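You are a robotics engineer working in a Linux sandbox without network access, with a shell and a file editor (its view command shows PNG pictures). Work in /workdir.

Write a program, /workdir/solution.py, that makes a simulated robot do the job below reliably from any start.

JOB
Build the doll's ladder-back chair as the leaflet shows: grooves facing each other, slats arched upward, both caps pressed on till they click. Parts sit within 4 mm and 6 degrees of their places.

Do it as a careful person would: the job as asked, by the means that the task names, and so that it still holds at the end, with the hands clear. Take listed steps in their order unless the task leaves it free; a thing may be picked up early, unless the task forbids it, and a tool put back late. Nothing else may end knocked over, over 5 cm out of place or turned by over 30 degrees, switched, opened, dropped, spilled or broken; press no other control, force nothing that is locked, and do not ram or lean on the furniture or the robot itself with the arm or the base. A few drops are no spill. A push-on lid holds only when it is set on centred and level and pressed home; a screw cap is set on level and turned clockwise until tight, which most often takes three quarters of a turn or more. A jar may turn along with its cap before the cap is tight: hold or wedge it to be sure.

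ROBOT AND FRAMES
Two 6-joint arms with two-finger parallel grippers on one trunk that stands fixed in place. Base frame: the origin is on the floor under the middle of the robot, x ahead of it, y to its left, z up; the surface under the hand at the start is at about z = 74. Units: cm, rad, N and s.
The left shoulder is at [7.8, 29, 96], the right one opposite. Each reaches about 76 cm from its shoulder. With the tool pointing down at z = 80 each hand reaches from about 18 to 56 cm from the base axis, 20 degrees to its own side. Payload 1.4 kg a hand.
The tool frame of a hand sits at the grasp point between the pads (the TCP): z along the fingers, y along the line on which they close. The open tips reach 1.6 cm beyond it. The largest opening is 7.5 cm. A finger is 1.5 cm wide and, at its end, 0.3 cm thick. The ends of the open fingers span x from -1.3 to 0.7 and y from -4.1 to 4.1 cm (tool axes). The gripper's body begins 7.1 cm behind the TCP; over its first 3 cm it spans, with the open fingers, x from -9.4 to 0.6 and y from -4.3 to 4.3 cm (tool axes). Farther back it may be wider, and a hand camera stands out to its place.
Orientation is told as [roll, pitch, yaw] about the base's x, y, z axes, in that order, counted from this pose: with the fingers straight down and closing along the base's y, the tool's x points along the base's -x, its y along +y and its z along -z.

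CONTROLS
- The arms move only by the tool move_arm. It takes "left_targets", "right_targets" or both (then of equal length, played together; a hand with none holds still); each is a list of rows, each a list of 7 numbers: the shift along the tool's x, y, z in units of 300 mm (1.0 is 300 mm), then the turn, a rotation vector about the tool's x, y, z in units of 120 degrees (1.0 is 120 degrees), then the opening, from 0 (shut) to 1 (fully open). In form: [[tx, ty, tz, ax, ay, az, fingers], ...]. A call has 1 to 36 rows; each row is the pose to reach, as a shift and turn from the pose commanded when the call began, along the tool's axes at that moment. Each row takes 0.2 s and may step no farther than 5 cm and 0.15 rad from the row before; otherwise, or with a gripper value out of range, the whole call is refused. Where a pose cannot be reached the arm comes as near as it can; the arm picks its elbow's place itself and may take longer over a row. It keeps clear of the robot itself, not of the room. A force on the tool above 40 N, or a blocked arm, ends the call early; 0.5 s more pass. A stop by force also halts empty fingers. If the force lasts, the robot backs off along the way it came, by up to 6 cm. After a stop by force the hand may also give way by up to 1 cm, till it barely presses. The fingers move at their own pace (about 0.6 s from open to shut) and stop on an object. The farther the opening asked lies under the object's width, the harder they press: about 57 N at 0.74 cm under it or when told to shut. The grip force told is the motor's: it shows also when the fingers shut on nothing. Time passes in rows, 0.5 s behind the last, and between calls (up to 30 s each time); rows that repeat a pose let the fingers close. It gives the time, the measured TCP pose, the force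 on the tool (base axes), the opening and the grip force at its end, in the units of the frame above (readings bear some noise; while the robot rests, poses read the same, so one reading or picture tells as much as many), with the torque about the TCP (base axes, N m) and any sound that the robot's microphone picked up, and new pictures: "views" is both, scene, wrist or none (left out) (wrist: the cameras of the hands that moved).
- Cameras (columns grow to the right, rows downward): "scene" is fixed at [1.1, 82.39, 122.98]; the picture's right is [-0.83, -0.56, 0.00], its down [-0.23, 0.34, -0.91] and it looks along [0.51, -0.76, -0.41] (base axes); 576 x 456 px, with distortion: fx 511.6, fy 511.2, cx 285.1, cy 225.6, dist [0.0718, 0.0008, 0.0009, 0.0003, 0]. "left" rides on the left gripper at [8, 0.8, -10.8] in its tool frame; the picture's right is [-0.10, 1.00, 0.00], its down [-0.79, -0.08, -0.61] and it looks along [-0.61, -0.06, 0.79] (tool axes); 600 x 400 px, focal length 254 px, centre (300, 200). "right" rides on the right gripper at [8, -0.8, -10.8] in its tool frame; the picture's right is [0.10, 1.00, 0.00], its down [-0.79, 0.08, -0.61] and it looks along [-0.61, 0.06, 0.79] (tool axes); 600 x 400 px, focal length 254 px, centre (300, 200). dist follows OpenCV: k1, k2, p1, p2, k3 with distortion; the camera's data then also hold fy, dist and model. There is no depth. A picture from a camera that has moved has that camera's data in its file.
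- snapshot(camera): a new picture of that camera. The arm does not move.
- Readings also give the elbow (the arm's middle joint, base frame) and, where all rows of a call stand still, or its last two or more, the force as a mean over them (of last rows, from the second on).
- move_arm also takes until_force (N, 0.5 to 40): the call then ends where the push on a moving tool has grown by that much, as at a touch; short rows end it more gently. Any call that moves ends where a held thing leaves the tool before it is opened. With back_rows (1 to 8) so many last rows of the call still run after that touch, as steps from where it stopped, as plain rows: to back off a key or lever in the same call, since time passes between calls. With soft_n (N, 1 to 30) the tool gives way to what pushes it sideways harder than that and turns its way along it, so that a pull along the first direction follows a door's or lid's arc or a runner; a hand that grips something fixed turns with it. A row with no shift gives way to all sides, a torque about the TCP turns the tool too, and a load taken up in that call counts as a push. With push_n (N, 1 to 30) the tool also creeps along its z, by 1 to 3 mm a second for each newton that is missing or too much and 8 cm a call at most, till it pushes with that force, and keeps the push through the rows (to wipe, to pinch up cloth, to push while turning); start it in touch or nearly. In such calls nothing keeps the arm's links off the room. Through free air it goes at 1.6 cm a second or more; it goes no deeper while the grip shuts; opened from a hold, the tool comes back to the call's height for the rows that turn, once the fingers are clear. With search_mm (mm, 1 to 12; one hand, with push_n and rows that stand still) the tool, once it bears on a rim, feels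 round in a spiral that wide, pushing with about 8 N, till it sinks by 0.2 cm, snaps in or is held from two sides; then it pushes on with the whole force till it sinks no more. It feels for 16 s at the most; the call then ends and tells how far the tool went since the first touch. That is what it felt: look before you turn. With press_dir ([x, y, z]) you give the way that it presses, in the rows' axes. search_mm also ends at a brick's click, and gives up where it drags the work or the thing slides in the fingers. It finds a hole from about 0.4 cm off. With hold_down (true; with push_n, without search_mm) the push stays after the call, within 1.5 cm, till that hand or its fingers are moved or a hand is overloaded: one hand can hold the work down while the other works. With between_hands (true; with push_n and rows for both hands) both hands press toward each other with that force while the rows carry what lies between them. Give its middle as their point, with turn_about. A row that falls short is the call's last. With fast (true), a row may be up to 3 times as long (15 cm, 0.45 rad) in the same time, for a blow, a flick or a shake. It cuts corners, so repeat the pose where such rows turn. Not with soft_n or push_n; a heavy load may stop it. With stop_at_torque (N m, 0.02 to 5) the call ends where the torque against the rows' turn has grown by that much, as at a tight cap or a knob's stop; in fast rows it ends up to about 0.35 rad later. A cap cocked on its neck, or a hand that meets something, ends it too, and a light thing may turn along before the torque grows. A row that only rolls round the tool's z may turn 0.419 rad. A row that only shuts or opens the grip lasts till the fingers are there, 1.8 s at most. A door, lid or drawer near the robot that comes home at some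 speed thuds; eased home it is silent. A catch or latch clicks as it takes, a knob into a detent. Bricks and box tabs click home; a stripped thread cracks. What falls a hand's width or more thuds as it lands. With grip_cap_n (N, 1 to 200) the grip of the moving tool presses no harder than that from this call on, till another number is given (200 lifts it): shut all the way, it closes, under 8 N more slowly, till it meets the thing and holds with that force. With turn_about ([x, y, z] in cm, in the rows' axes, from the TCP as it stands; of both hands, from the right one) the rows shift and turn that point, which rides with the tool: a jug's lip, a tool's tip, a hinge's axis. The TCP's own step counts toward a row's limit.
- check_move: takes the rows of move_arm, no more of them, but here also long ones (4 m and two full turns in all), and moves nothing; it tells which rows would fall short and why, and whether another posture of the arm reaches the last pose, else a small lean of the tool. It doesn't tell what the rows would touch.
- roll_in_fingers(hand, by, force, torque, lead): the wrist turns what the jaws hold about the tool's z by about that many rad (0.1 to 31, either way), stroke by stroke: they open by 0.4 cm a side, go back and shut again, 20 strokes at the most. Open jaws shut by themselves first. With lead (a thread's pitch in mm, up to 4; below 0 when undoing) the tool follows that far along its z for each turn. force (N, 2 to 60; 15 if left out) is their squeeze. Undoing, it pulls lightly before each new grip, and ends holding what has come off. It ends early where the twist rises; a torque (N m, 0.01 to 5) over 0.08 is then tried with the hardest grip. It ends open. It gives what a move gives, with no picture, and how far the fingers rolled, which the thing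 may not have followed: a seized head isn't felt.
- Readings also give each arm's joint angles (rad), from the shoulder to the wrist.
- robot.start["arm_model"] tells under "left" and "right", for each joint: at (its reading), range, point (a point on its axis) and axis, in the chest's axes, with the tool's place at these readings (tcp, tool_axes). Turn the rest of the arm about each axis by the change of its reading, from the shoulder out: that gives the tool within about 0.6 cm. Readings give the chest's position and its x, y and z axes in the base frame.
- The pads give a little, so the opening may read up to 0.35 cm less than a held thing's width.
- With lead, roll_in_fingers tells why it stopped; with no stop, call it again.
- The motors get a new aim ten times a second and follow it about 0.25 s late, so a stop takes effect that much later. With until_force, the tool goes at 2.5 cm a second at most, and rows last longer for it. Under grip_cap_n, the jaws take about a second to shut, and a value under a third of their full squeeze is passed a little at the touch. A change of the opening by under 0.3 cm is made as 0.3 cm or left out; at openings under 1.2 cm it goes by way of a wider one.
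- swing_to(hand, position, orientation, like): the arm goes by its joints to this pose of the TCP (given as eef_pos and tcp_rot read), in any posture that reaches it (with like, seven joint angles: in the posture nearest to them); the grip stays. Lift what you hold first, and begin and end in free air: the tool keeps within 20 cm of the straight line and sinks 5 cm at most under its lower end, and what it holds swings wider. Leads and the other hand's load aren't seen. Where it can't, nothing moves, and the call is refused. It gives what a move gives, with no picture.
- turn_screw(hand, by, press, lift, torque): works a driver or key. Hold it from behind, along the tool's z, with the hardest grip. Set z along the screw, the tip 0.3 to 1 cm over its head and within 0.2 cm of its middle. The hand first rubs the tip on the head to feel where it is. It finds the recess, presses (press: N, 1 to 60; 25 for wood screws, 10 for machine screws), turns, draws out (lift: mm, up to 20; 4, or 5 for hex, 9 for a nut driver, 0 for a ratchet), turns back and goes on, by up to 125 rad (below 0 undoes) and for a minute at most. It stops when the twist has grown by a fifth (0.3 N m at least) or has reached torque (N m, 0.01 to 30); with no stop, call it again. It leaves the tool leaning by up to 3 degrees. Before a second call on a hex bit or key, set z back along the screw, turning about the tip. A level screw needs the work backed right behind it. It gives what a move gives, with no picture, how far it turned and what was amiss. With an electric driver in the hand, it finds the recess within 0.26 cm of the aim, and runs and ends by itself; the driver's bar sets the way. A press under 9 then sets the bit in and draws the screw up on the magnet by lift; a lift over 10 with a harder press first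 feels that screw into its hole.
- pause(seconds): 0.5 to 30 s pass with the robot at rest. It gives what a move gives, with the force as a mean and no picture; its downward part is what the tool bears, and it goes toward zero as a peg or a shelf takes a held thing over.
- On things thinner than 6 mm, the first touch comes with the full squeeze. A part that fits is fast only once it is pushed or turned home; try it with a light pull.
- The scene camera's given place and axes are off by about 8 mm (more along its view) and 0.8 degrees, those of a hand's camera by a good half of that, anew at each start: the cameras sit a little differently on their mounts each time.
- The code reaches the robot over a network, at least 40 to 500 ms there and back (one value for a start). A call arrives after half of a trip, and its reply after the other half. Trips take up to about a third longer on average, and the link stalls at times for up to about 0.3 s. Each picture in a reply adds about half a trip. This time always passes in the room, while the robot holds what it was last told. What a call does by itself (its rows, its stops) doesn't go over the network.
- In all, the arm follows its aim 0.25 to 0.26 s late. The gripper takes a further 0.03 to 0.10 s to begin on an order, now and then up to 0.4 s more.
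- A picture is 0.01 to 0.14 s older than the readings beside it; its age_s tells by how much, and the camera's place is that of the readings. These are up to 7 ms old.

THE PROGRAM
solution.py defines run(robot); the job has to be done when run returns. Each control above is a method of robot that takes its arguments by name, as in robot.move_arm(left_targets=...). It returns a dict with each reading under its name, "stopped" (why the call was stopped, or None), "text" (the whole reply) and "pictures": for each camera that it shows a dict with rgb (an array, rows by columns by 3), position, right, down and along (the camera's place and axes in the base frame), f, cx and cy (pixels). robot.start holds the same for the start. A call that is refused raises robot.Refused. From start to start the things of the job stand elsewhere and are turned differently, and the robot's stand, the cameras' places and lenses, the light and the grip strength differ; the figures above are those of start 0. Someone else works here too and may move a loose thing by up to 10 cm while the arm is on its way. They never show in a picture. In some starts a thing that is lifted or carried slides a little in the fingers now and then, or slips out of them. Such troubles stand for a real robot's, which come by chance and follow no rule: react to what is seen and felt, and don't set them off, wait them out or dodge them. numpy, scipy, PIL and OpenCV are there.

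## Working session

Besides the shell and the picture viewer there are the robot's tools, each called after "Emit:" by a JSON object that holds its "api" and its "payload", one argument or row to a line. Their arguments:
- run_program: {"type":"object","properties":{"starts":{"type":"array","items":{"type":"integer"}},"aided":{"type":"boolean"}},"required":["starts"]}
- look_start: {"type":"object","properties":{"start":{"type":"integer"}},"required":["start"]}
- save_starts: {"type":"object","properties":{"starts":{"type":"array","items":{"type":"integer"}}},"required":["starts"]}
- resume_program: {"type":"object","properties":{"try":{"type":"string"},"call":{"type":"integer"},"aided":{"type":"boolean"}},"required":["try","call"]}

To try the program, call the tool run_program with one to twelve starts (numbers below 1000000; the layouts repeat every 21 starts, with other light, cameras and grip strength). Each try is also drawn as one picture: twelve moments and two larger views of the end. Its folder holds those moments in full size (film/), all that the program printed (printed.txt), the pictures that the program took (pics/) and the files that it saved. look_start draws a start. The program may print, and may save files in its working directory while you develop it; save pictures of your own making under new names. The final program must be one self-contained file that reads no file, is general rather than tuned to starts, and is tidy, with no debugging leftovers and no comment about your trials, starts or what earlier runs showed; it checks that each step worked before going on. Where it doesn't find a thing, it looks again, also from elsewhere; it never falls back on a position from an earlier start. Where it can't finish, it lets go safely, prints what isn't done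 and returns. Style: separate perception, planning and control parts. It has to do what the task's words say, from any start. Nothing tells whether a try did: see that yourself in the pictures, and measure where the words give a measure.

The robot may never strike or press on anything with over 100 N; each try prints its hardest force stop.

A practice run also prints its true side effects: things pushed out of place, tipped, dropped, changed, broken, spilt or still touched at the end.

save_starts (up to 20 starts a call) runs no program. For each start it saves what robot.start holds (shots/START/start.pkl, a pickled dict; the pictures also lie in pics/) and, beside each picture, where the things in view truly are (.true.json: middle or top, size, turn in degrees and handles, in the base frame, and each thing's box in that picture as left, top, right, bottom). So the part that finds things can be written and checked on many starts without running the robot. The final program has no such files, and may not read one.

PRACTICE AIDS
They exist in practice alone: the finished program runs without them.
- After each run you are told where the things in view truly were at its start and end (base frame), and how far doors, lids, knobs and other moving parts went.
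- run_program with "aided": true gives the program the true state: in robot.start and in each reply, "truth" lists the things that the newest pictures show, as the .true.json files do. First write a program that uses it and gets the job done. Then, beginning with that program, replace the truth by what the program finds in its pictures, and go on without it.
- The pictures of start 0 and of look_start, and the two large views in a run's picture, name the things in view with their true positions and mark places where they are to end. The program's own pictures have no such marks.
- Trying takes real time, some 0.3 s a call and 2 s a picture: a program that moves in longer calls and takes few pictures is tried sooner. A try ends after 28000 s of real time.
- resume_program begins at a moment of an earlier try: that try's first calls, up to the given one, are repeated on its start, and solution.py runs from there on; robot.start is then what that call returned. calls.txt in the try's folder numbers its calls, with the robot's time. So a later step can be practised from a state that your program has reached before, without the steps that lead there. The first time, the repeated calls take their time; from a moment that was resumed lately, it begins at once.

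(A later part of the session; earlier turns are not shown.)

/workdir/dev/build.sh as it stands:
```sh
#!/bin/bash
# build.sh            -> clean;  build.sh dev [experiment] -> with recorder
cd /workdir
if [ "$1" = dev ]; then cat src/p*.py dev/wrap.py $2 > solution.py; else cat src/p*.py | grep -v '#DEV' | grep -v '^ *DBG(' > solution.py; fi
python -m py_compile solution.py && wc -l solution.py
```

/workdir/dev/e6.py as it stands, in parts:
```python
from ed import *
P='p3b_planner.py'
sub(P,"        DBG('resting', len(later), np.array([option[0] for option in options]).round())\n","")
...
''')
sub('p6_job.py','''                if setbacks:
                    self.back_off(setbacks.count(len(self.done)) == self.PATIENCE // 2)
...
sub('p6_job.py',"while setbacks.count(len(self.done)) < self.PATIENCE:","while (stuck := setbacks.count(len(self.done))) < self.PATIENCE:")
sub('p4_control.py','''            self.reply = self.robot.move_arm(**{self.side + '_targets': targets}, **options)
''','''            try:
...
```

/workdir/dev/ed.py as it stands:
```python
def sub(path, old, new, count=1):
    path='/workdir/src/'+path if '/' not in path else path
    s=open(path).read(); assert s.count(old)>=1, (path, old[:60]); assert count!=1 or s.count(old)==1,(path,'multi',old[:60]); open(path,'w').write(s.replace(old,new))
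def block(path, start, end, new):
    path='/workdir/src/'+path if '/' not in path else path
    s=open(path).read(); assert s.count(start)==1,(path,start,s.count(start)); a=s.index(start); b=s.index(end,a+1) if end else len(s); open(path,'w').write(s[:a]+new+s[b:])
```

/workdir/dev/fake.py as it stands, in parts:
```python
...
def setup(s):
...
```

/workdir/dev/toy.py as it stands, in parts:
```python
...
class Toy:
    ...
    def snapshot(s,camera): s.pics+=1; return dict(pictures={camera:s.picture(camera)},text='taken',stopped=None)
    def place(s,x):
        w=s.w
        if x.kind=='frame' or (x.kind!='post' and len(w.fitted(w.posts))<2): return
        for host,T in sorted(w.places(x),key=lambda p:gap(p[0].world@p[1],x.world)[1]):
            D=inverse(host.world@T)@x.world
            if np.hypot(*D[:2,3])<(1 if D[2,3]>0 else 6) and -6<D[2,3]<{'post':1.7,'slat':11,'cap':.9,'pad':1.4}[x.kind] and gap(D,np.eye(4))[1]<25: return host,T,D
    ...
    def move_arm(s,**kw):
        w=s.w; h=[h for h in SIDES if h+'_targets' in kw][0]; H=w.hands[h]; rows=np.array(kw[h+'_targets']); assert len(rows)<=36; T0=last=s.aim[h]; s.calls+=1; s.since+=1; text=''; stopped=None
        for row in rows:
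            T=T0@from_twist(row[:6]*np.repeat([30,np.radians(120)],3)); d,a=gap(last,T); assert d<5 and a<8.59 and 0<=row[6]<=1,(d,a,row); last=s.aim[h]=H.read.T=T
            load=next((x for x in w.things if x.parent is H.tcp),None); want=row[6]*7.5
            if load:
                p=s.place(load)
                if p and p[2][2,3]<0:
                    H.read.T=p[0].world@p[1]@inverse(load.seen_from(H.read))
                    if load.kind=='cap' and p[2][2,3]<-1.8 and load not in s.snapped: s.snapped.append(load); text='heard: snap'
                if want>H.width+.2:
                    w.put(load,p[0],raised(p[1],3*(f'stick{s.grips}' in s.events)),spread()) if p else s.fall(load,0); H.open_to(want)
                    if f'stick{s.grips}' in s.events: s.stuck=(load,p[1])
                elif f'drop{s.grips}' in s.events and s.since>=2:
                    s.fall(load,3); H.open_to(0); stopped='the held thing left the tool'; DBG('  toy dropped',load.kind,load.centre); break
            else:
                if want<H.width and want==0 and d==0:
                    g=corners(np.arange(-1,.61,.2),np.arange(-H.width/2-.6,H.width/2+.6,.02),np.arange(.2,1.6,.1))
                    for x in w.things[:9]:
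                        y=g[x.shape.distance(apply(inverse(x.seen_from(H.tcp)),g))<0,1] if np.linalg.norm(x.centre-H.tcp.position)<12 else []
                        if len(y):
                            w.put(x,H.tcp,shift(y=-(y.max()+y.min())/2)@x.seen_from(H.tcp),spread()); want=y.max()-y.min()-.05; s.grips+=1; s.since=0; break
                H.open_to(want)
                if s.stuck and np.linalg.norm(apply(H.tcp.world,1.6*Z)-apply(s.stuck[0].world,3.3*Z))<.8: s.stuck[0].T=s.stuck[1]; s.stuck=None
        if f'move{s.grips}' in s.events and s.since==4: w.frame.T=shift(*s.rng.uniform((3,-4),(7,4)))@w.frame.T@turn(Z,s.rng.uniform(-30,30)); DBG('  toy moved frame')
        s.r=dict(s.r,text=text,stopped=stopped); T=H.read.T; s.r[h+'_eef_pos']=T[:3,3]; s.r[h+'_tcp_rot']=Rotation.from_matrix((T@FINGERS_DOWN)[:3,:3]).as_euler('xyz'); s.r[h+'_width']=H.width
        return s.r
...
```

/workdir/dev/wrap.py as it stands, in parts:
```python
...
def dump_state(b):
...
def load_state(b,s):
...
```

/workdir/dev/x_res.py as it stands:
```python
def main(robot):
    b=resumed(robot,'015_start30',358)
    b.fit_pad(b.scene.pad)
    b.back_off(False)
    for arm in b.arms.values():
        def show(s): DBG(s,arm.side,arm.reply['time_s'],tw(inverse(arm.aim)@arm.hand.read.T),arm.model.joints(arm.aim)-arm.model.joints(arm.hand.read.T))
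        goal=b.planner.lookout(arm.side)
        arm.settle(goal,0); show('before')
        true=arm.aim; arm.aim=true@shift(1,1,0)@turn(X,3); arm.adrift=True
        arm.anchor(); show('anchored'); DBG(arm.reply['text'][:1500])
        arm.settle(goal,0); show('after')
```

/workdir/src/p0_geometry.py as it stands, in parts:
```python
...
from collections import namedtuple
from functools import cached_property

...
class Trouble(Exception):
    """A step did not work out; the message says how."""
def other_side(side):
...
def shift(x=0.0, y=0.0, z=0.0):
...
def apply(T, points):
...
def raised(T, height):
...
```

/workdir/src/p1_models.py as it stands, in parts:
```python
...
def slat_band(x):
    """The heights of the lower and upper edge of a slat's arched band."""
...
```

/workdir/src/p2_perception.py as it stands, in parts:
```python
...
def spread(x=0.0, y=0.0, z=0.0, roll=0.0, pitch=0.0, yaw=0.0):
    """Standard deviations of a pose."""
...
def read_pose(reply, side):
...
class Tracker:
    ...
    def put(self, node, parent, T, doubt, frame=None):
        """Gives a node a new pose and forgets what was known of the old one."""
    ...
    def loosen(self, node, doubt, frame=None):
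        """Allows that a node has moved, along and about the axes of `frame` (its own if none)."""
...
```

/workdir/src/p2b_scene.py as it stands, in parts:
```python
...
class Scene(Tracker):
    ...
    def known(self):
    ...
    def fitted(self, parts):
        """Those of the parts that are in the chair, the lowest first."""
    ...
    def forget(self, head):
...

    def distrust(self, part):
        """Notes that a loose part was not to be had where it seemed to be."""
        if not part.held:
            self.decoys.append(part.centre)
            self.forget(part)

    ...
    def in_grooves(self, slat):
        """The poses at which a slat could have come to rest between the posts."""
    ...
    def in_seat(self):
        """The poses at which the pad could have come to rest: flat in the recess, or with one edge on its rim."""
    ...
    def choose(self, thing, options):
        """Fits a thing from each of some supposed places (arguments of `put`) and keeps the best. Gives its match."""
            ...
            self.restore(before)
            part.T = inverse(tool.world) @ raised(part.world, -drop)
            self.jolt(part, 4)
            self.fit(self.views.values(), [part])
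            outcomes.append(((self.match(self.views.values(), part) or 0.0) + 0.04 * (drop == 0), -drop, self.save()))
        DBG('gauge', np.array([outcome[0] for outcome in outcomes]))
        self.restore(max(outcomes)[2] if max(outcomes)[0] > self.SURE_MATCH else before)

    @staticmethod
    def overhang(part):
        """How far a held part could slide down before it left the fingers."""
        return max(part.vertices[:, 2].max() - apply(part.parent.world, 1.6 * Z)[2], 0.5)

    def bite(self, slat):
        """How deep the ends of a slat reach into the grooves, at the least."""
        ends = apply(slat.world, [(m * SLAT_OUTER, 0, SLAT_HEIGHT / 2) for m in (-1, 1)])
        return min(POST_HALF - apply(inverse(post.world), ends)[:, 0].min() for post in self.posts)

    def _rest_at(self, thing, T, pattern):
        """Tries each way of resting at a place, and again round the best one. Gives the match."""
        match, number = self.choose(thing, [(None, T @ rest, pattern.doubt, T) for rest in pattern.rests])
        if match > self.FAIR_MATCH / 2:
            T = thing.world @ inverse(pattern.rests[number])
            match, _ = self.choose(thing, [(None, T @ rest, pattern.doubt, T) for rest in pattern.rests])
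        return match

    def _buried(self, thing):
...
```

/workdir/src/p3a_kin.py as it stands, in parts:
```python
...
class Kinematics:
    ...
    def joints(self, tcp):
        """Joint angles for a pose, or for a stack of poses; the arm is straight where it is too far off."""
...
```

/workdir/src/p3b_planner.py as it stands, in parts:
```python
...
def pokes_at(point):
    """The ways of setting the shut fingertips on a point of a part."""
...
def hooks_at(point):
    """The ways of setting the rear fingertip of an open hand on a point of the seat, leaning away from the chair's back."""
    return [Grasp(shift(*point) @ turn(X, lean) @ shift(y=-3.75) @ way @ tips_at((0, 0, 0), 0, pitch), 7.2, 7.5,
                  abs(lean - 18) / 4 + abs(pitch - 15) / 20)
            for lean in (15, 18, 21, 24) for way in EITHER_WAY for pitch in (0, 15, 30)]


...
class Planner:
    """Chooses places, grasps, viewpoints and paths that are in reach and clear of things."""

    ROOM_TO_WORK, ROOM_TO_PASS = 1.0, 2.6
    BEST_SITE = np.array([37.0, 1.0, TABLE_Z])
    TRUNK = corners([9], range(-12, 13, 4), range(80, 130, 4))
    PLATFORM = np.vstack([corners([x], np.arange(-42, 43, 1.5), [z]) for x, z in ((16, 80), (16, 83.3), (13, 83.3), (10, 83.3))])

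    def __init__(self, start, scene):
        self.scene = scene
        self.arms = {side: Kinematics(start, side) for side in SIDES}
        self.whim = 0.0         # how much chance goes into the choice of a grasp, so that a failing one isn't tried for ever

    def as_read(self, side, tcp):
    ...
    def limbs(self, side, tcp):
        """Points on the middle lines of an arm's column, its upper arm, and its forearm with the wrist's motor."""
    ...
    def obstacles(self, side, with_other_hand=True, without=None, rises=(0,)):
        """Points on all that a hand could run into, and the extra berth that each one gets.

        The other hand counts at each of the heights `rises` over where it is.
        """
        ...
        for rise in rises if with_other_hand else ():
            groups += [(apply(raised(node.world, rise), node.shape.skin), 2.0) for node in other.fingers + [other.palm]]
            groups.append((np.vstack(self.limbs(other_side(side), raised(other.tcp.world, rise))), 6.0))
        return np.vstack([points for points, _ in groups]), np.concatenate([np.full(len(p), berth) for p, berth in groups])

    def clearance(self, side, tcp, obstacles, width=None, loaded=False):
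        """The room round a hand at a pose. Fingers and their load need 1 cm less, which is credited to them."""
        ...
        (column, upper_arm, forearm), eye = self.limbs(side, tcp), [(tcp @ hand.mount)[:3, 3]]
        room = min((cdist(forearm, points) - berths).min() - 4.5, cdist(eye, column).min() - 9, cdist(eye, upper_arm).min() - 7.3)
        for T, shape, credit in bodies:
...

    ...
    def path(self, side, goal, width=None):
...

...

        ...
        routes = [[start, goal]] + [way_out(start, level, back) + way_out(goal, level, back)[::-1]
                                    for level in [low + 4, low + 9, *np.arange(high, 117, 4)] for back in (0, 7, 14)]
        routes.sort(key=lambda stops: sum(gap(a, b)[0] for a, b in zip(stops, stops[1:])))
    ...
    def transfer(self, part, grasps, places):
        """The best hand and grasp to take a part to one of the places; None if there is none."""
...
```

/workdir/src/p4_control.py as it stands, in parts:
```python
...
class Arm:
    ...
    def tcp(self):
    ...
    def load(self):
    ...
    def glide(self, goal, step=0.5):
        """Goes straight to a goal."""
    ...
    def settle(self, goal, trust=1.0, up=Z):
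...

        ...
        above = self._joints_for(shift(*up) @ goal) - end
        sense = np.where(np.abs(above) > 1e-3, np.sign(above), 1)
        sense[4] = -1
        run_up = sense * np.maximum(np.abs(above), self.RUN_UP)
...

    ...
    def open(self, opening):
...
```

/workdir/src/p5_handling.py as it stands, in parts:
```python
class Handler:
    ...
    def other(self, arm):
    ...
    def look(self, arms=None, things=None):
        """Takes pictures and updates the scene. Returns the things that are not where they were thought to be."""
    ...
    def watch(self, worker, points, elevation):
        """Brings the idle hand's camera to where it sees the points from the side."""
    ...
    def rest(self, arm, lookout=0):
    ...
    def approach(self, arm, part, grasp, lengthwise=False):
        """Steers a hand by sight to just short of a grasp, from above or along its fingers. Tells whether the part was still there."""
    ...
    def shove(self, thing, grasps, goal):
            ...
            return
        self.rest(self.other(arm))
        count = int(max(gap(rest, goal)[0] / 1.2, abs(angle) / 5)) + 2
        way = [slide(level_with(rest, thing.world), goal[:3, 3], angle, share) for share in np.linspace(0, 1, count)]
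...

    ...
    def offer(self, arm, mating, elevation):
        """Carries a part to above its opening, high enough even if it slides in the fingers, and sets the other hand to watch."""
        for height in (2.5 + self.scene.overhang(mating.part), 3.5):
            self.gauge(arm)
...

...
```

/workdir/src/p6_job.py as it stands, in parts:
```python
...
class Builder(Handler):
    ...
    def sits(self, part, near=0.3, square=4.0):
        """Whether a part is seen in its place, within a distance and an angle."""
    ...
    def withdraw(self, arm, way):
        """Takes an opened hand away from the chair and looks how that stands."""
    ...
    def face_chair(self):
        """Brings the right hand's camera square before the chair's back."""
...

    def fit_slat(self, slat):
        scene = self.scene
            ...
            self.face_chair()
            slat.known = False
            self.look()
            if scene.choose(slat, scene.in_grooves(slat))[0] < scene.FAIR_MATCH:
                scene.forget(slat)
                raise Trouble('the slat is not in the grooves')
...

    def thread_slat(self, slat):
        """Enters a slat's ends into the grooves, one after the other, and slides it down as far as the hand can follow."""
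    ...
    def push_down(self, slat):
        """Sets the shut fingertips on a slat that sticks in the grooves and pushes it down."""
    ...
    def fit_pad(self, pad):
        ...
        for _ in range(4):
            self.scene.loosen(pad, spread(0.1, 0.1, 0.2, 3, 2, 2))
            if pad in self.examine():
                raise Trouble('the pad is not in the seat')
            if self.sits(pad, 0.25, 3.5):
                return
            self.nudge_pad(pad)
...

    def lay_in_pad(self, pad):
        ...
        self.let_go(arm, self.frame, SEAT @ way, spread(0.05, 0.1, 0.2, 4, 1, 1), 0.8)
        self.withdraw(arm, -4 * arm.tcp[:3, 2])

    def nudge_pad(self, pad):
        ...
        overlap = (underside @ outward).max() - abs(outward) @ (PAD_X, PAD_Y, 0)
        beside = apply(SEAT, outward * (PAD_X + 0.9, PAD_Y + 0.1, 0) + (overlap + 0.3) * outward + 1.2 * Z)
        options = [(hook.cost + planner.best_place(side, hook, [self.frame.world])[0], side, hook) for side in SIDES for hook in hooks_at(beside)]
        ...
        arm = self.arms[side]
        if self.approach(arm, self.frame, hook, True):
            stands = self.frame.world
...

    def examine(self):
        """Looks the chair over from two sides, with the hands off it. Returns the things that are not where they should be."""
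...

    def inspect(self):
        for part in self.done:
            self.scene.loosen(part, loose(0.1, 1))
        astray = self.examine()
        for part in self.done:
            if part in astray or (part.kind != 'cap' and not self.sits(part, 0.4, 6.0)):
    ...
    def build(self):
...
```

```bash
cd /workdir/dev; export OMP_NUM_THREADS=1 OPENBLAS_NUM_THREADS=1; python - <<'EOF'
from ed import *
S='p2b_scene.py'; J='p6_job.py'
sub('p0_geometry.py',"from functools","from contextlib import contextmanager\nfrom functools")
sub(S,'''    def distrust(self, part):''','''    @staticmethod
    @contextmanager
    def ignoring(part):
        """Leaves a part out of looking and planning for a while."""
        part.known = False
        try:
            yield
        finally:
            part.known = True

    def distrust(self, part):''')
block(J,"    def fit_slat(self","    def thread_slat(self",'''    def locate(self, part, options):
        """Looks at which of some poses in the chair a part has come to rest. Tells whether that is its place."""
        scene = self.scene
        with scene.ignoring(part):
            if self.frame in self.look():
                raise Trouble('the frame is not where it was')
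        if scene.choose(part, options)[0] < scene.FAIR_MATCH:
            scene.forget(part)
            raise Trouble(f'the {part.kind} is not in the chair')
        return self.sits(part, 0.25, 3.0) if part.kind == 'pad' else self.sits(part)

    def fit_slat(self, slat):
        if not self.scene.fitted([slat]):
            self.thread_slat(slat)
        for _ in range(3):
            self.face_chair()
            if self.locate(slat, self.scene.in_grooves(slat)):
                return
            self.push_down(slat)
        raise Trouble('the slat sticks in the grooves')

''')
sub(J,'''                slat.known = False
                self.withdraw(arm, (depth + 1.5) * Z)
                slat.known = True
''','''                with scene.ignoring(slat):
                    self.withdraw(arm, (depth + 1.5) * Z)
''')
sub(J,'''        slat.known = False
        choice = self.planner.transfer(slat, pokes_at(slat_band(0)[1] * Z), [self.frame.world @ place])
        slat.known = True
''','''        with self.scene.ignoring(slat):
            choice = self.planner.transfer(slat, pokes_at(slat_band(0)[1] * Z), [self.frame.world @ place])
''')
sub(J,'''            self.scene.loosen(pad, spread(0.1, 0.1, 0.2, 3, 2, 2))
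            if pad in self.examine():
                raise Trouble('the pad is not in the seat')
            if self.sits(pad, 0.25, 3.5):
''','''            self.surround_chair()
            if self.locate(pad, self.scene.in_seat()):
''')
sub(J,'''        self.withdraw(arm, -4 * arm.tcp[:3, 2])
''','''        with self.scene.ignoring(pad):
            self.withdraw(arm, -4 * arm.tcp[:3, 2])
''')
block(J,"    def examine(self","    def inspect(self","")
sub(J,'''    def locate(self''','''    def surround_chair(self):
        """Brings both cameras to where they see the chair from two sides."""
        self.watch(self.arms['right'], self.face_chair(), 30)

    def locate(self''')
sub(J,"        astray = self.examine()\n","        self.surround_chair()\n        astray = self.look()\n")
sub(J,"(overlap + 0.3) * outward + 1.2 * Z)","(overlap + 0.35) * outward + 1.1 * Z)")
block(J,"        if self.approach(arm, self.frame, hook, True):","    def inspect(self",'''        with self.scene.ignoring(pad):
            if self.approach(arm, self.frame, hook._replace(T=hook.T @ shift(z=-1.2)), True):
                stands = self.frame.world
                for step in (0 * Z, -(overlap + 1.0) * outward, 0.3 * outward, 0.3 * outward + Z):
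                    arm.glide(stands @ shift(*step) @ hook.T, 0.2)
                self.withdraw(arm, -5 * arm.tcp[:3, 2])

''')
sub('p3b_planner.py',"abs(lean - 18) / 4","abs(lean - 20) / 4")
EOF
./build.sh dev dev/x_res.py
```

```text
2345 solution.py
```

Emit:
{"api": "resume_program", "payload": {
  "try": "015_start30",
  "call": 358,
  "aided": true
}}

```text
start 30: the program ran to its end; ended at 820 s after 33 calls; force stops 0; side effects: none; picture: runs/017_start30/film.png
truly, at the start (base frame, cm): doll chair frame middle [50.6, -7.1, 78.2], turned -100.0 degrees; grooved post middle [52.0, 22.0, 82.6], turned -176.0 degrees; grooved post middle [53.7, -25.1, 82.6], turned 171.0 degrees; arched slat middle [38.3, 32.1, 76.6], turned -86.0 degrees; arched slat middle [45.3, 32.6, 76.6], turned -86.0 degrees; arched slat middle [52.3, 33.0, 76.6], turned -86.0 degrees; seat pad middle [43.3, -39.3, 75.7], turned -100.0 degrees; post cap middle [57.1, 32.7, 76.0], turned -130.0 degrees; post cap middle [40.7, -28.6, 76.0], turned -124.0 degrees; parts board middle [46.8, -30.1, 75.3], turned -99.0 degrees; parts board middle [45.6, 27.6, 75.3], turned -86.0 degrees
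truly, at the end (base frame, cm): doll chair frame middle [36.3, 0.3, 78.2], turned -72.0 degrees; grooved post middle [41.0, -2.6, 88.4], turned 108.0 degrees; grooved post middle [38.4, 5.4, 88.4], turned -72.0 degrees; arched slat middle [39.7, 1.4, 93.5], turned 108.0 degrees; arched slat middle [39.7, 1.4, 89.9], turned 108.0 degrees; arched slat middle [39.7, 1.5, 86.3], turned 108.0 degrees; seat pad middle [35.6, 0.1, 82.8], turned 108.0 degrees; post cap middle [38.4, 5.4, 96.7], turned -167.0 degrees; post cap middle [41.0, -2.6, 96.7], turned -70.0 degrees; parts board middle [45.4, 27.6, 75.3], turned -87.0 degrees; parts board middle [46.7, -30.1, 75.3], turned -99.0 degrees
calls 392 pics 180 wall 106 cpu 16
```

```bash
cd /workdir/dev; export OMP_NUM_THREADS=1 OPENBLAS_NUM_THREADS=1; cut -c1-130 ../runs/017_start30/dbg.txt | grep -v -E '^(left_|right_|chest|truth)' | head -60; python truth.py 017_start30 358 445 | sed -E 's/ (ca|po|sl)\([^)]*\)//g'
```

```text
[358] view right 27.54 far 23 off -0 seat 0.8
[360] view left 25.42 far 23 off 5 seat 1.0
[363] sits pad 0.34 6.35 False frR59 poR79 poR78 slR82 slR81 slR79 caR67 caR68 frL58 poL73 poL60 slL44 slL46 slL48 caL68 caL53 boR
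[363] nudge [0. 1. 0.] 0.31 6.31 right [   0.41   -1.31    9.29 -157.77   -3.85   20.77]
[368] approach frame [ 0.23  0.13 -4.19  0.4  -0.13 -0.17] frR65 poR66 poR81 slR81 slR83 slR81 caR82 boR73
[370] approach frame [ 0.45  0.54  0.02 -0.49  0.27  0.01] frR66 poR80 poR83 slR83 slR80 slR80 boR72
[372] approach frame [-0.07 -0.04  0.08  0.07 -0.26  0.05] frR64 poR77 poR83 slR83 slR78 slR78 caR65 boR73
[379] view right 22.69 far 20 off 0 seat 0.8
[380] view left 31.71 far 26 off 7 seat 1.0
[383] sits pad 0.04 0.26 False frR51 poR78 poR78 slR79 slR79 slR80 caR64 frL55 poL68 poL61 slL49 slL46 slL53 caL59 caL53 boR80 boL
[386] before left 811.0 [-0.03  0.04  0.02  0.22  0.52 -0.38] [-0.01 -0.01  0.01 -0.01  0.01 -0.  ]
[387] anchored left 811.9 [-0.07 -0.05 -0.01 -0.32  0.17 -0.17] [ 0.01 -0.    0.01 -0.   -0.01 -0.01]
[387] time_s: 811.9
[388] after left 814.4 [-0.07 -0.01 -0.09  0.32  0.18 -0.49] [-0.01 -0.01  0.01 -0.01  0.01 -0.  ]
[389] before right 816.6 [ 0.07  0.   -0.42  0.58  0.09 -0.27] [-0.01  0.    0.02 -0.02  0.01  0.  ]
[390] anchored right 817.6 [-0.08 -0.04 -0.06 -0.28  0.2  -0.16] [ 0.01 -0.    0.01 -0.   -0.01 -0.01]
[390] time_s: 817.6
[391] after right 820.1 [-0.04 -0.03  0.06  0.2   0.48 -0.65] [-0.   -0.01  0.01 -0.01  0.   -0.01]
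358 travel/follow F 36.7 0.4 78.2 -71 t0 pa(0.1 -4.3 4.9 t7)
369 settle/_play F 36.7 0.4 78.2 -71 t0 pa(0.1 -4.3 4.6 t0)
374 glide/_play F 36.3 0.3 78.2 -72 t0 pa(-0.1 -4.4 4.6 t0)
```

```bash
cd /workdir/dev; export OMP_NUM_THREADS=1 OPENBLAS_NUM_THREADS=1; python - <<'EOF'
from ed import *
S='p2b_scene.py'; J='p6_job.py'
sub(J,'''        with scene.ignoring(part):
            if self.frame in self.look():
                raise Trouble('the frame is not where it was')
''','''        if self.frame in self.look(things=[thing for thing in scene.known() if thing is not part]):
            raise Trouble('the frame is not where it was')
''')
sub(J,'''        with self.scene.ignoring(pad):
            self.withdraw(arm, -4 * arm.tcp[:3, 2])
''','''        self.withdraw(arm, -4 * arm.tcp[:3, 2])
''')
block(J,"        with self.scene.ignoring(pad):","    def inspect(self",'''        if self.approach(arm, self.frame, hook._replace(T=hook.T @ shift(z=-1.2)), True):
            stands = self.frame.world
            for step in (0 * Z, -(overlap + 0.9) * outward, 0.3 * outward, 0.3 * outward + Z):
                arm.glide(stands @ shift(*step) @ hook.T, 0.2)
            self.scene.put(pad, *self.scene.in_seat()[0])
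            self.withdraw(arm, -5 * arm.tcp[:3, 2])

''')
sub('p4_control.py',"sense = np.where(np.abs(above) > 1e-3, np.sign(above), 1)\n        sense[4] = -1","sense = np.where(above > (-0.006, -0.001, -0.001, -0.001, np.inf, -0.006), 1, -1)")
sub('/workdir/dev/toy.py',"    def place(s,x):","""    def swing_to(s,hand,position,orientation,like):
        s.aim[hand]=s.w.hands[hand].read.T=read_pose({hand+'_tcp_rot':orientation,hand+'_eef_pos':position},hand); s.r=dict(s.r,text='',stopped=None); s.r[hand+'_eef_pos']=position; s.r[hand+'_tcp_rot']=orientation; return s.r
    def place(s,x):""")
EOF
cat fake.py | head -70; (timeout 560 python toy.py 3:drop3 > ../tmp/o1.txt 2>&1 &) ; timeout 560 python fake.py 0 4 7 11 > ../tmp/o2.txt 2>&1; cat ../tmp/o1.txt; grep -E 'view|cpu|Setback|built|done|Error' ../tmp/o2.txt | cut -c1-100 | head -70
```

```text
from lib import *
import lib, traceback
def truth_of(s):
    th=[]
    for f in glob.glob(f'/workdir/shots/{s}/pics/*.true.json'):
        for t in json.load(open(f))['things']:
            if not any(u['name']==t['name'] and np.linalg.norm(np.subtract(u['centre'],t['centre']))<.5 for u in th): th.append(t)
    return th
class Fake:
    def __init__(s,start): s.start=start; s.r=dict(start); s.r['stopped']=None; s.r['text']='heard: snap'; s.rows=0; s.calls=0
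    def move_arm(s,**kw):
        h=[h for h in SIDES if h+'_targets' in kw][0]; rows=np.array(kw[h+'_targets']); assert len(rows)<=36
        T0=last=read_pose(s.r,h); s.rows+=len(rows); s.calls+=1
        for row in rows:
            T=T0@from_twist(row[:6]*np.repeat([30,np.radians(120)],3)); d,a=gap(last,T); assert d<5 and a<8.59,(d,a); last=T; assert 0<=row[6]<=1
        s.r=dict(s.r); s.r[h+'_eef_pos']=T[:3,3]; s.r[h+'_tcp_rot']=Rotation.from_matrix((T@FINGERS_DOWN)[:3,:3]).as_euler('xyz'); s.r[h+'_width']=max(row[6]*7.5,s.hold.get(h,0))
        if row[6]>0: s.hold.pop(h,0)
        return s.r
    hold={}
def setup(s):
    st=pickle.load(open(f'../shots/{s}/start.pkl','rb')); R=Fake(st); R.hold={}; b=Builder(R); sc=b.scene; th=truth_of(s)
    P=lambda t: shift(*t['centre'][:2],t['foot_top_z'][0])@turn(Z,t['yaw'])
    get=lambda n: sorted([t for t in th if n in t['name']],key=lambda t:-t['centre'][1])
    for n,things in (('frame',[sc.frame]),('pad',[sc.pad]),('cap',sc.caps),('board',sc.boards)):
        for x,t in zip(things,get(n)): sc.put(x,None,P(t),spread())
    for p in sc.posts+sc.slats: p.known=True
    for x in sc.things:
        if not x.known: print('  no truth for',x.kind); sc.put(x,None,shift(29,47,74),spread())
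    b.gauge=lambda a:0; b.look=lambda *a,**k: set(); sc.calibrate=lambda:0; sc.report=['aaa99']; sc.choose=lambda t,o:(sc.put(t,*o[0]) or 1,0)
    for a in b.arms.values():
        def grip(w,a=a,g=a.grip): R.hold[a.side]=w-.08; return g(w)
        a.grip=grip
    return b,R
if __name__=='__main__':
    v='-v' in sys.argv; lib.SKEW=float(os.environ.get('SKEW',20))
    for s in [int(a) for a in sys.argv[1:] if a!='-v']:
        b,R=setup(s); notes=[]
        lib.DBG=(lambda *a: print(*a)) if v else (lambda *a: notes.append(a[0][:4]+':'+a[1][0]) if a[0] in('post','slat','cap','pad','shove') else notes.append('%.1f'%a[1]) if a[0]=='slid' else notes.append('<%s>'%a[3].replace('far ','').replace('off ','').replace('seat ','')) if a[0]=='view' else notes.append('HO') if a[0]=='hand over' else 0)
        lib.Builder=lambda r: b; t=time.time()
        try: run(R); res='ok'
        except Exception as e: res=repr(e)+' '+' '.join(x.name for x in traceback.extract_tb(e.__traceback__)[2:])
        lib.Builder=Builder
        print(s,res,'cpu %.0f rows %d calls %d'%(time.time()-t,R.rows,R.calls),*notes,flush=True)
Setback: the post has slipped out.
Setback: the cap has yet to be pressed home.
Setback: the fingers did not close on the cap.
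Setback: the fingers did not close on the cap.
Setback: the fingers did not close on the cap.
Setback: the fingers did not close on the cap.
Setback: the fingers did not close on the cap.
Setback: the fingers did not close on the cap.
Setback: the fingers did not close on the cap.
Setback: the fingers did not close on the cap.
Setback: the fingers did not close on the cap.
Not done: cap, pad.
3:drop3 cpu 290 calls 285 pics 185 in chair: 7 snapped 1
Setback: the right hand has no free way.
Setback: the right hand has no free way.
The chair is built.
0 ok cpu 89 rows 1744 calls 185 shov:l post:r <23 -46 1.0> post:l <26 10 1.0> slat:l <23 48 1.0> 5.8
Setback: the right hand has no free way.
Setback: the right hand has no free way.
The chair is built.
4 ok cpu 76 rows 1788 calls 184 shov:l post:r <23 -46 1.0> post:l <26 11 1.0> slat:l <23 48 1.0> 5.8
Setback: the right hand has no free way.
Setback: the right hand has no free way.
The chair is built.
7 ok cpu 88 rows 1750 calls 185 shov:r post:r <23 -46 1.0> post:l <26 11 1.0> slat:l <23 48 1.0> 5.8
Setback: the right hand has no free way.
Setback: the right hand has no free way.
The chair is built.
11 ok cpu 78 rows 1710 calls 182 shov:r post:r <23 -46 1.0> post:l <26 10 1.0> slat:l <23 48 1.0> 5.
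```

```bash
cd /workdir/dev; export OMP_NUM_THREADS=1 OPENBLAS_NUM_THREADS=1; grep cpu ../tmp/o2.txt | head -1; grep -h 'view' ../runs/015_start21/dbg.txt | cut -d' ' -f2,5,7,9 | tr '\n' ';'; echo; grep -n -B8 -A12 'yet to be' ../tmp/toy_3.txt | cut -c1-150; timeout 300 python fake.py -v 0 2>&1 | grep -B3 -A1 TROUBLE | cut -c1-150
```

```text
0 ok cpu 89 rows 1744 calls 185 shov:l post:r <23 -46 1.0> post:l <26 10 1.0> slat:l <23 48 1.0> 5.8 <26 -0 1.0> slat:l <23 48 1.0> <23 48 1.0> 5.9 <26 -0 1.0> slat:l <23 48 1.0> <23 48 1.0> 3.8 <26 -0 1.0> cap:l <29 5 1.0> cap:r <26 3 1.0> pad:r <32 49 1.0> <20 -0 0.8> <26 6 1.0> <20 -0 1.0> <23 6 1.0>
view far off seat;view far off seat;view far off seat;view far off seat;view far off seat;view far off seat;view far off seat;view far off seat;view far off seat;view far off seat;view far off seat;view far off seat;view far off seat;view far off seat;view far off seat;view far off seat;
132-[181] gauge [0.83 0.78]
133-[183] gauge [0.82 0.77]
134-[184] view right 26.15 far 23 off 4 seat 1.0
135-[186] offer [ 0.02 -0.04  2.5 ] [   1.29    0.      2.04   -0.42 -115.92   -0.19] frR73 poR75 poR75 slR69 slR70 slR69 poL49 poL66 slL54 slL55 caL7
136-[187] offer [-0.    0.01  0.99] frR73 poR75 poR75 slR69 slR69 slR69 poL49 poL64 slL31 slL54 slL54 caL72 poL49 poL64 slL55 slL55 caL70 caL76 caR72
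137-[188] hover [-0.    0.    0.44] [-0.17 -0.01 -0.14] slL45
138-[189] DOWN [-0.   -0.01 -0.48] [ 0.2 -0.5 -0.2] poL49
139-[190] press 1 [ 0.03  0.03 14.79] [ 0.2 -0.5 -0.2] 3.34 0.11 0.09
140:[193] TROUBLE the cap has yet to be pressed home
141-[197] cap left [ -0.39   0.     2.03   0.   155.     0.  ] 0.0
142-[199] approach cap [-1.32 -0.07 -2.98 -0.04  0.21 -0.02] frL69 poL54 poL62 slL63 slL63 slL62 caL65 caL73 boL66 paL63
143-[200] approach cap [ 0.01  0.   -0.    0.05 -0.05  0.04] frL67 poL54 poL63 slL63 slL59 slL64 caL78 paL64 boL63 boL73
144-[202] grip 0.43 [ 0.2 -0.5 -0.2]
145-[203] TROUBLE the fingers did not close on the cap
146-[207]    try cap 0 0.64 [39.01  6.98 96.69] 0.4
147-[207] find cap True [39.01  6.98 96.69] -90.05 0.4
148-[207] cap left [ -0.19  -0.34   2.03 -78.71 136.34  17.45] 0.0
149-[209] approach cap [-1.44 -0.07 -2.91  0.14  0.73 -0.06] frL70 poL54 poL62 slL61 slL63 slL61 caL70 caL75 boL66 paL63
150-[210] approach cap [ 0.02 -0.   -0.03 -0.01 -0.16  0.1 ] frL69 poL56 poL63 slL60 slL61 slL61 caL76 paL66 boL61 boL70
151-[212] grip 0.43 [ 0.2 -0.5 -0.2]
152-[213] TROUBLE the fingers did not close on the cap
approach slat [-0.  0. -0. -0.  0.  0.] aaa99
grip 0.32 [-0.6 -0.3 -0.6]
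view right 35.175457477792676 far 23 off 48 seat 1.0
TROUBLE the right hand has no free way
Setback: the right hand has no free way.
--
approach slat [-0.  0. -0.  0.  0.  0.] aaa99
grip 0.32 [-0.6 -0.3 -0.6]
view right 35.17545747779269 far 23 off 48 seat 1.0
TROUBLE the right hand has no free way
Setback: the right hand has no free way.
```

```bash
cd /workdir/dev; export OMP_NUM_THREADS=1 OPENBLAS_NUM_THREADS=1; sed -i 's/for x in w.things\[:9\]:/for x in w.things[8::-1]:/' toy.py; grep -h 'view' ../runs/015_start21/dbg.txt | cut -d' ' -f2,5,7,9 --complement | awk '{printf "%s %s %s;", $2,$4,$5}' ; echo; grep -h 'view' ../runs/015_start21/dbg.txt | awk '{printf "%s %s/%s; ", $3,$6,$8}'; echo; cat s12.py | head -30; python s13.py 2>&1 | tail -22
```

```text
left 23 -44;right 26 10;right 23 23;right 23 2;right 26 25;right 26 24;right 23 1;right 23 -1;right 23 1;left 26 -3;right 26 5;left 29 50;right 20 2;left 26 4;right 20 2;left 26 4;
left 23/-44; right 26/10; right 23/23; right 23/2; right 26/25; right 26/24; right 23/1; right 23/-1; right 23/1; left 26/-3; right 26/5; left 29/50; right 20/2; left 26/4; right 20/2; left 26/4; 
from lib import *
out=pickle.load(open('../tmp/poses.pkl','rb'))
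def parts(o,s,T=None):
    arm=o['arms'][s]; T=o['T'][s] if T is None else T
    base,sh,el,hi,wr=(F[:3,3] for F in arm.frames(arm.joints(T))[:5])
    return dict(up=np.linspace(sh,el,12),fo=np.linspace(el,hi,14),wr=np.linspace(hi,wr,4),ha=np.linspace(wr,apply(T,(-4.4,0,-7)),8),ca=[(T@o['mount'][s])[:3,3]])
def near(o,T=None):
    L,R=[parts(o,s,T if s==o['h'] else None) for s in SIDES]
    return sorted((round(cdist(a,b).min(),1),k+'-'+m) for k,a in L.items() for m,b in R.items()),L,R
if __name__=='__main__':
    print(out[0]['arms']['left'].lengths, out[0]['arms']['left'].tool[:3,3])
    last=None; best={}
    for o in out:
        if o['msg'] or o['lean']:
            if last!=(o['run'],o['i']-1) and not (o['run']=='015_start27' and 122<o['i']<173):
                k=int(re.search(r'row (\d+)',o['msg']).group(1)) if o['msg'] else len(o['rows'])
                T=o['aim0']@from_twist(np.array(o['rows'][k-1][:6])*np.repeat([30,np.radians(120)],3))
                n,L,R=near(o,T); print(o['run'],o['i'],'M' if o['msg'] and 'other' in o['msg'] else 'lean' if o['lean'] else '?',' '.join('%s %s'%x for x in n[:5]),'| now',*near(o)[0][0],'R hinge',R['wr'][0].round(),'R elbow',R['fo'][0].round())
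            last=(o['run'],o['i'])
        else:
            for d,k in near(o)[0]: best.setdefault(k,[]).append(d)
    print({k:float(min(v)) for k,v in best.items() if min(v)<20})
21 212 M aim 3.1 r-palm 9.0 r-arm now 4.4 r-palm 9.1 r-arm
22 126 M aim 2.8 r-palm 10.0 r-arm now 3.5 r-palm 10.6 r-arm
23 238 lean aim 27.5 r-palm 30.6 l-arm now 28.0 r-palm 31.5 l-arm
24 289 M aim 3.5 r-palm 9.6 r-arm now 3.4 r-palm 10.0 r-arm
25 110 M aim 3.2 r-palm 9.9 r-arm now 3.3 r-palm 10.6 r-arm
26 701 M aim 3.3 r-palm 7.8 r-arm now 3.9 r-palm 8.4 r-arm
27 118 lean aim 4.5 r-palm 9.8 r-arm now 3.8 r-palm 10.6 r-arm
27 122 lean aim 3.2 r-palm 8.3 r-arm now 3.9 r-palm 10.6 r-arm
27 173 M aim 2.8 r-palm 8.4 r-arm now 3.8 r-palm 10.6 r-arm
28 212 M aim 2.9 r-palm 8.9 r-arm now 3.5 r-palm 8.8 r-arm
29 54 M aim 3.3 l-palm 8.2 l-arm now 3.5 l-palm 8.7 l-arm
29 56 M aim 3.5 l-palm 8.1 l-arm now 4.2 l-palm 8.6 l-arm
29 148 lean aim 4.9 r-palm 10.1 r-arm now 4.1 r-palm 10.7 r-arm
30 169 M aim 2.3 r-palm 8.9 r-arm now 3.9 r-palm 9.7 r-arm
30 215 M aim 2.2 r-palm 9.3 r-arm now 4.0 r-palm 10.2 r-arm
31 511 M aim 4.1 l-palm 8.6 l-arm now 4.4 l-palm 9.1 l-arm
31 522 M aim 4.0 l-palm 8.7 l-arm now 4.9 l-palm 9.5 l-arm
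31 534 M aim 4.3 l-palm 8.4 l-arm now 4.5 l-palm 9.1 l-arm
32 133 M aim 2.4 r-palm 9.4 r-arm now 3.4 r-palm 10.8 r-arm
[3.3 3.3 3.4 3.4 3.6 4.  5.  6.8] [ 8.2  8.2  8.4  8.9  9.1  9.9 10.9 12.2]
```

```bash
cd /workdir/dev; export OMP_NUM_THREADS=1 OPENBLAS_NUM_THREADS=1; python - <<'EOF'
from ed import *
P='p3b_planner.py'
sub(P,"    TRUNK = corners","    FOREARM = np.array([4.5] * 11 + [2.8])       # its radius at each of the points that `limbs` gives\n    TRUNK = corners")
sub(P,'''            groups += [(apply(raised(node.world, rise), node.shape.skin), 2.0) for node in other.fingers + [other.palm]]
            groups.append((np.vstack(self.limbs(other_side(side), raised(other.tcp.world, rise))), 6.0))
''','''            berth = 0.5 if rise else 2.0
            column, upper_arm, forearm = self.limbs(other_side(side), raised(other.tcp.world, rise))
            groups += [(apply(raised(node.world, rise), node.shape.skin), berth) for node in other.fingers + [other.palm]]
            groups += [(np.vstack([column, upper_arm]), 4 + berth), (forearm, self.FOREARM - 0.3 + berth)]
''')
sub(P,"room = min((cdist(forearm, points) - berths).min() - 4.5, cdist(eye, column).min() - 9, cdist(eye, upper_arm).min() - 7.3)",
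"room = min(*(cdist(forearm, points) - berths).min(1) - self.FOREARM, cdist(eye, column).min() - 9, cdist(eye, upper_arm).min() - 7.3)")
sub(P,"for level in [low + 4, low + 9,","for level in [low, low + 4, low + 9,")
EOF
(timeout 560 python fake.py 1 2 5 9 13 > ../tmp/o1.txt 2>&1 &) ; timeout 560 python fake.py 0 4 7 11 17 > ../tmp/o2.txt 2>&1; sleep 20; cat ../tmp/o1.txt ../tmp/o2.txt | grep -v built | sed 's/ 1.0>/>/g' | cut -c1-260
```

```text
1 ok cpu 71 rows 1656 calls 170 shov:r post:r <23 -8 0.7> post:l <26 9> slat:l <20 33> 5.5 <26 -2> slat:l <23 34> 5.9 <23 -2 0.8> slat:l <23 34> 3.8 <23 -2 0.8> cap:l <26 3> cap:r <23 -9> pad:r <29 49> <20 -2 0.8> <26 8> <20 -2 0.8> <26 8>
Setback: the right hand has no free way.
Setback: the right hand has no free way.
2 ok cpu 83 rows 1788 calls 185 shov:r post:r <23 -46> post:l <26 10> slat:l <23 35> 5.8 <26 -0> slat:l <23 35> <23 35> 5.9 <26 -0> slat:l <23 35> <23 35> 3.8 <26 -0> cap:l <26 5> cap:r <26 3> pad:r <29 48> <20 -0 0.8> <23 6> <20 -0> <23 6>
Setback: the right hand has no free way.
Setback: the right hand has no free way.
5 ok cpu 84 rows 1755 calls 184 shov:l post:r <23 -46> post:l <26 10> slat:l <23 35> 5.8 <26 -0> slat:l <23 35> <23 35> 5.9 <26 -0> slat:l <23 35> <23 35> 3.8 <26 -0> cap:l <26 5> cap:r <23 -9> pad:r <29 48> <20 -0 0.8> <26 6> <20 -0> <23 6>
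9 ok cpu 69 rows 1616 calls 170 shov:r post:r <23 -45> post:l <26 10> slat:l <23 35> 5.8 <23 -0 0.8> slat:l <23 35> 5.9 <23 -0 0.8> slat:l <23 35> 3.8 <23 -0 0.8> cap:l <26 5> cap:r <26 4> pad:r <29 49> <20 -0 0.8> <23 6> <20 -0> <23 6>
Setback: the right hand has no free way.
Setback: the right hand has no free way.
13 ok cpu 76 rows 1830 calls 196 shov:l shov:l post:r <23 -46> post:l <26 10> slat:l <23 35> 5.8 <26 -0> slat:l <23 35> <23 35> 5.9 <26 -0> slat:l <23 35> <23 35> 3.8 <26 -0> cap:l <26 5> cap:r <26 3> pad:r <29 48> <20 -0 0.8> <26 6> <20 -0 0.8> <23 6>
Setback: the right hand has no free way.
Setback: the right hand has no free way.
0 ok cpu 92 rows 1718 calls 186 shov:l post:r <23 -46> post:l <26 10> slat:l <23 35> 5.8 <26 -0> slat:l <23 35> <23 35> 5.9 <26 -0> slat:l <23 35> <23 35> 3.8 <26 -0> cap:l <26 5> cap:r <26 3> pad:r <29 49> <20 -0 0.8> <26 6> <20 -0 0.8> <26 6>
Setback: the right hand has no free way.
Setback: the right hand has no free way.
4 ok cpu 65 rows 1750 calls 184 shov:l post:r <23 -46> post:l <26 11> slat:l <23 35> 5.8 <26 -0> slat:l <23 35> <23 35> 5.9 <26 -0> slat:l <23 35> <23 35> 3.8 <26 -0> cap:l <26 5> cap:r <23 -9> pad:r <29 49> <20 -0 0.8> <26 6> <20 -0> <23 6>
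Setback: the right hand has no free way.
Setback: the right hand has no free way.
7 ok cpu 82 rows 1752 calls 186 shov:r post:r <23 -46> post:l <26 11> slat:l <23 36> 5.8 <26 -0> slat:l <23 36> <23 36> 5.9 <26 -0> slat:l <23 36> <23 36> 3.8 <26 -0> cap:l <26 5> cap:r <23 -9> pad:r <29 49> <20 -0 0.8> <26 6> <20 -0 0.8> <26 6>
11 ok cpu 60 rows 1695 calls 172 shov:r post:r <23 -46> post:l <26 10> slat:l <23 35> 5.8 <23 -0 0.8> slat:l <23 35> 5.9 <23 -0 0.8> slat:l <23 35> 3.8 <23 -0 0.8> cap:l <26 5> cap:r <26 3> pad:r <29 48> <20 -0 0.8> <23 6> <20 -0 0.8> <23 6>
17 ok cpu 70 rows 1749 calls 174 shov:l post:r <23 -46> post:l <26 10> slat:l <23 35> 5.8 <23 -0 0.8> slat:l <23 35> 5.9 <23 -0 0.8> slat:l <23 35> 3.8 <23 -0 0.8> cap:l <26 5> cap:r <26 3> pad:r <29 49> <20 -0 0.8> <23 6> <20 -0> <23 6>
```

```bash
cd /workdir/dev; export OMP_NUM_THREADS=1 OPENBLAS_NUM_THREADS=1; cat > s17.py <<'EOF'
from fake import *
b,R=setup(0); lib.DBG=lambda *a:0; pl=b.planner; p0=pl.path
def path(side,goal,width=None):
    r=p0(side,goal,width)
    if r is None:
        pickle.dump((dump_state(b),side,goal),open('../tmp/nfw.pkl','wb')); raise SystemExit
    return r
pl.path=path
if len(sys.argv)>1: b.build()
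s,side,goal=pickle.load(open('../tmp/nfw.pkl','rb')); load_state(b,s); arm=b.arms[side]; ob=pl.obstacles(side); ob0=pl.obstacles(side,False)
print(arm.tcp[:3,3],arm.model.joints(arm.tcp),goal[:3,3],arm.model.joints(goal),b.other(arm).tcp[:3,3])
t=pl._through
def th(side,stops):
    P=t(side,stops); th.n+=1
    if th.n<12: print(len(stops),stops[len(stops)//2-1][:3,3],np.array([pl.clearance(side,T,ob,0,True) for T in P]).round(1),min(pl.clearance(side,T,ob0,0,True) for T in P))
    return P
th.n=0; pl._through=th; p0(side,goal,0)
EOF
python s17.py 1; python s17.py
```

```text
[ 27.93 -10.31  93.14] [ 0.99 -0.03  1.86 -2.01 -0.7  -1.29] [ 37.21 -15.15  96.04] [ 0.42  0.37  1.21 -1.66 -0.02 -0.23] [ 40.41   2.13 102.89]
2 [ 27.93 -10.31  93.14] [ 4.   2.7  0.8 -1.3 -3.2 -2.7 -0.6  1.6  3.4] 3.9730794122231288
6 [ 27.93 -10.31  93.14] [ 4.   2.7  0.8 -1.3 -3.2 -2.7 -0.6  1.6  3.4] 3.9730794122231288
6 [ 27.93 -10.31  96.04] [ 3.   2.9  3.5  2.4  0.9 -1.  -3.1 -2.6 -0.5  1.6  3.4] 2.9131145795902773
6 [ 27.93 -10.31  97.14] [ 3.   3.   3.2  3.1  2.2  0.9 -1.  -3.  -2.1 -0.2  1.7  3.4  3.4] 3.011913171499188
6 [ 27.93 -10.31 100.04] [ 3.   3.   3.1  2.9  2.5  1.8  0.7 -0.8 -2.1 -1.   0.7  2.   3.5  3.5  3.5  3.4] 2.9131145795902693
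6 [ 22.72 -14.99  93.14] [2.3 1.4 0.6 0.2 0.3 0.6 1.1 1.4 3.1 3.3 2.4 2.5 3.6 4.  4.  4.  4.  3.4] 0.20129567145020366
7 [ 27.93 -10.31  99.14] [ 3.   3.   3.2  2.9  3.2  3.1  1.4  0.6 -0.1 -0.5 -0.5 -0.   0.8  2.   3.5  3.6  3.5  3.5  3.4] 2.899949144927511
6 [ 22.72 -14.99  96.04] [ 3.   2.9  2.5  1.6  0.8  0.3 -0.1  0.2  1.5  2.4  3.   3.4  2.5  2.6  3.6  4.   4.   4.   4.   3.4] -0.13329015263795552
6 [ 22.72 -14.99  97.14] [3.  3.  2.4 1.5 0.6 0.2 0.1 0.8 1.4 1.9 2.4 3.4 2.7 2.8 3.8 4.  4.  4.  4.  3.4 3.4] 0.08014374373936128
8 [ 27.93 -10.31 104.04] [ 3.   3.   3.1  3.   3.1  2.9  1.5  0.5 -0.2 -0.6 -0.7 -0.3  0.5  1.7  3.2  3.4  3.6  3.6  3.5  3.5  3.4] 2.9131145795902773
6 [ 22.72 -14.99 100.04] [ 3.   3.   2.3  1.2  1.   0.3 -0.1  0.3  1.6  2.4  3.   3.4  3.4  3.7  4.   4.   4.   4.   4.   3.5  3.5  3.4] -0.13437355702751486
```

```bash
cd /workdir/dev; export OMP_NUM_THREADS=1 OPENBLAS_NUM_THREADS=1; python - <<'EOF'
from ed import *
sub('p5_handling.py',"""        for height in (2.5 + self.scene.overhang""","""        self.rest(self.other(arm))
        for height in (2.5 + self.scene.overhang""")
EOF
(timeout 570 python toy.py 3:drop3 > ../tmp/o1.txt 2>&1 &) ; timeout 560 python fake.py 0 4 7 13 > ../tmp/o2.txt 2>&1; sleep 30; cat ../tmp/o1.txt ../tmp/o2.txt | grep -v built | sed 's/ 1.0>/>/g' | cut -c1-260; ./build.sh dev; rm -rf ../bak/src_018; cp -r ../src ../bak/src_018
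```

```text
0 ok cpu 83 rows 1664 calls 178 shov:l post:r <23 -46> post:l <26 10> slat:l <23 35> 5.8 <26 -0> slat:l <23 35> 5.9 <26 -0> slat:l <23 35> 3.8 <26 -0> cap:l <26 5> cap:r <26 3> pad:r <29 49> <20 -0 0.8> <26 6> <20 -0 0.8> <26 6>
4 ok cpu 64 rows 1709 calls 177 shov:l post:r <23 -46> post:l <26 11> slat:l <23 35> 5.8 <26 -0> slat:l <23 35> 5.9 <26 -0> slat:l <23 35> 3.8 <26 -0> cap:l <26 5> cap:r <23 -9> pad:r <29 49> <20 -0 0.8> <26 6> <20 -0> <23 6>
7 ok cpu 52 rows 1705 calls 178 shov:r post:r <23 -46> post:l <26 11> slat:l <23 36> 5.8 <26 -0> slat:l <23 36> 5.9 <26 -0> slat:l <23 36> 3.8 <26 -0> cap:l <26 5> cap:r <23 -9> pad:r <29 49> <20 -0 0.8> <26 6> <20 -0 0.8> <26 6>
13 ok cpu 69 rows 1768 calls 187 shov:l shov:l post:r <23 -46> post:l <26 10> slat:l <23 35> 5.8 <26 -0> slat:l <23 35> 5.9 <26 -0> slat:l <23 35> 3.8 <26 -0> cap:l <26 5> cap:r <26 3> pad:r <29 48> <20 -0 0.8> <26 6> <20 -0 0.8> <23 6>
2335 solution.py
```

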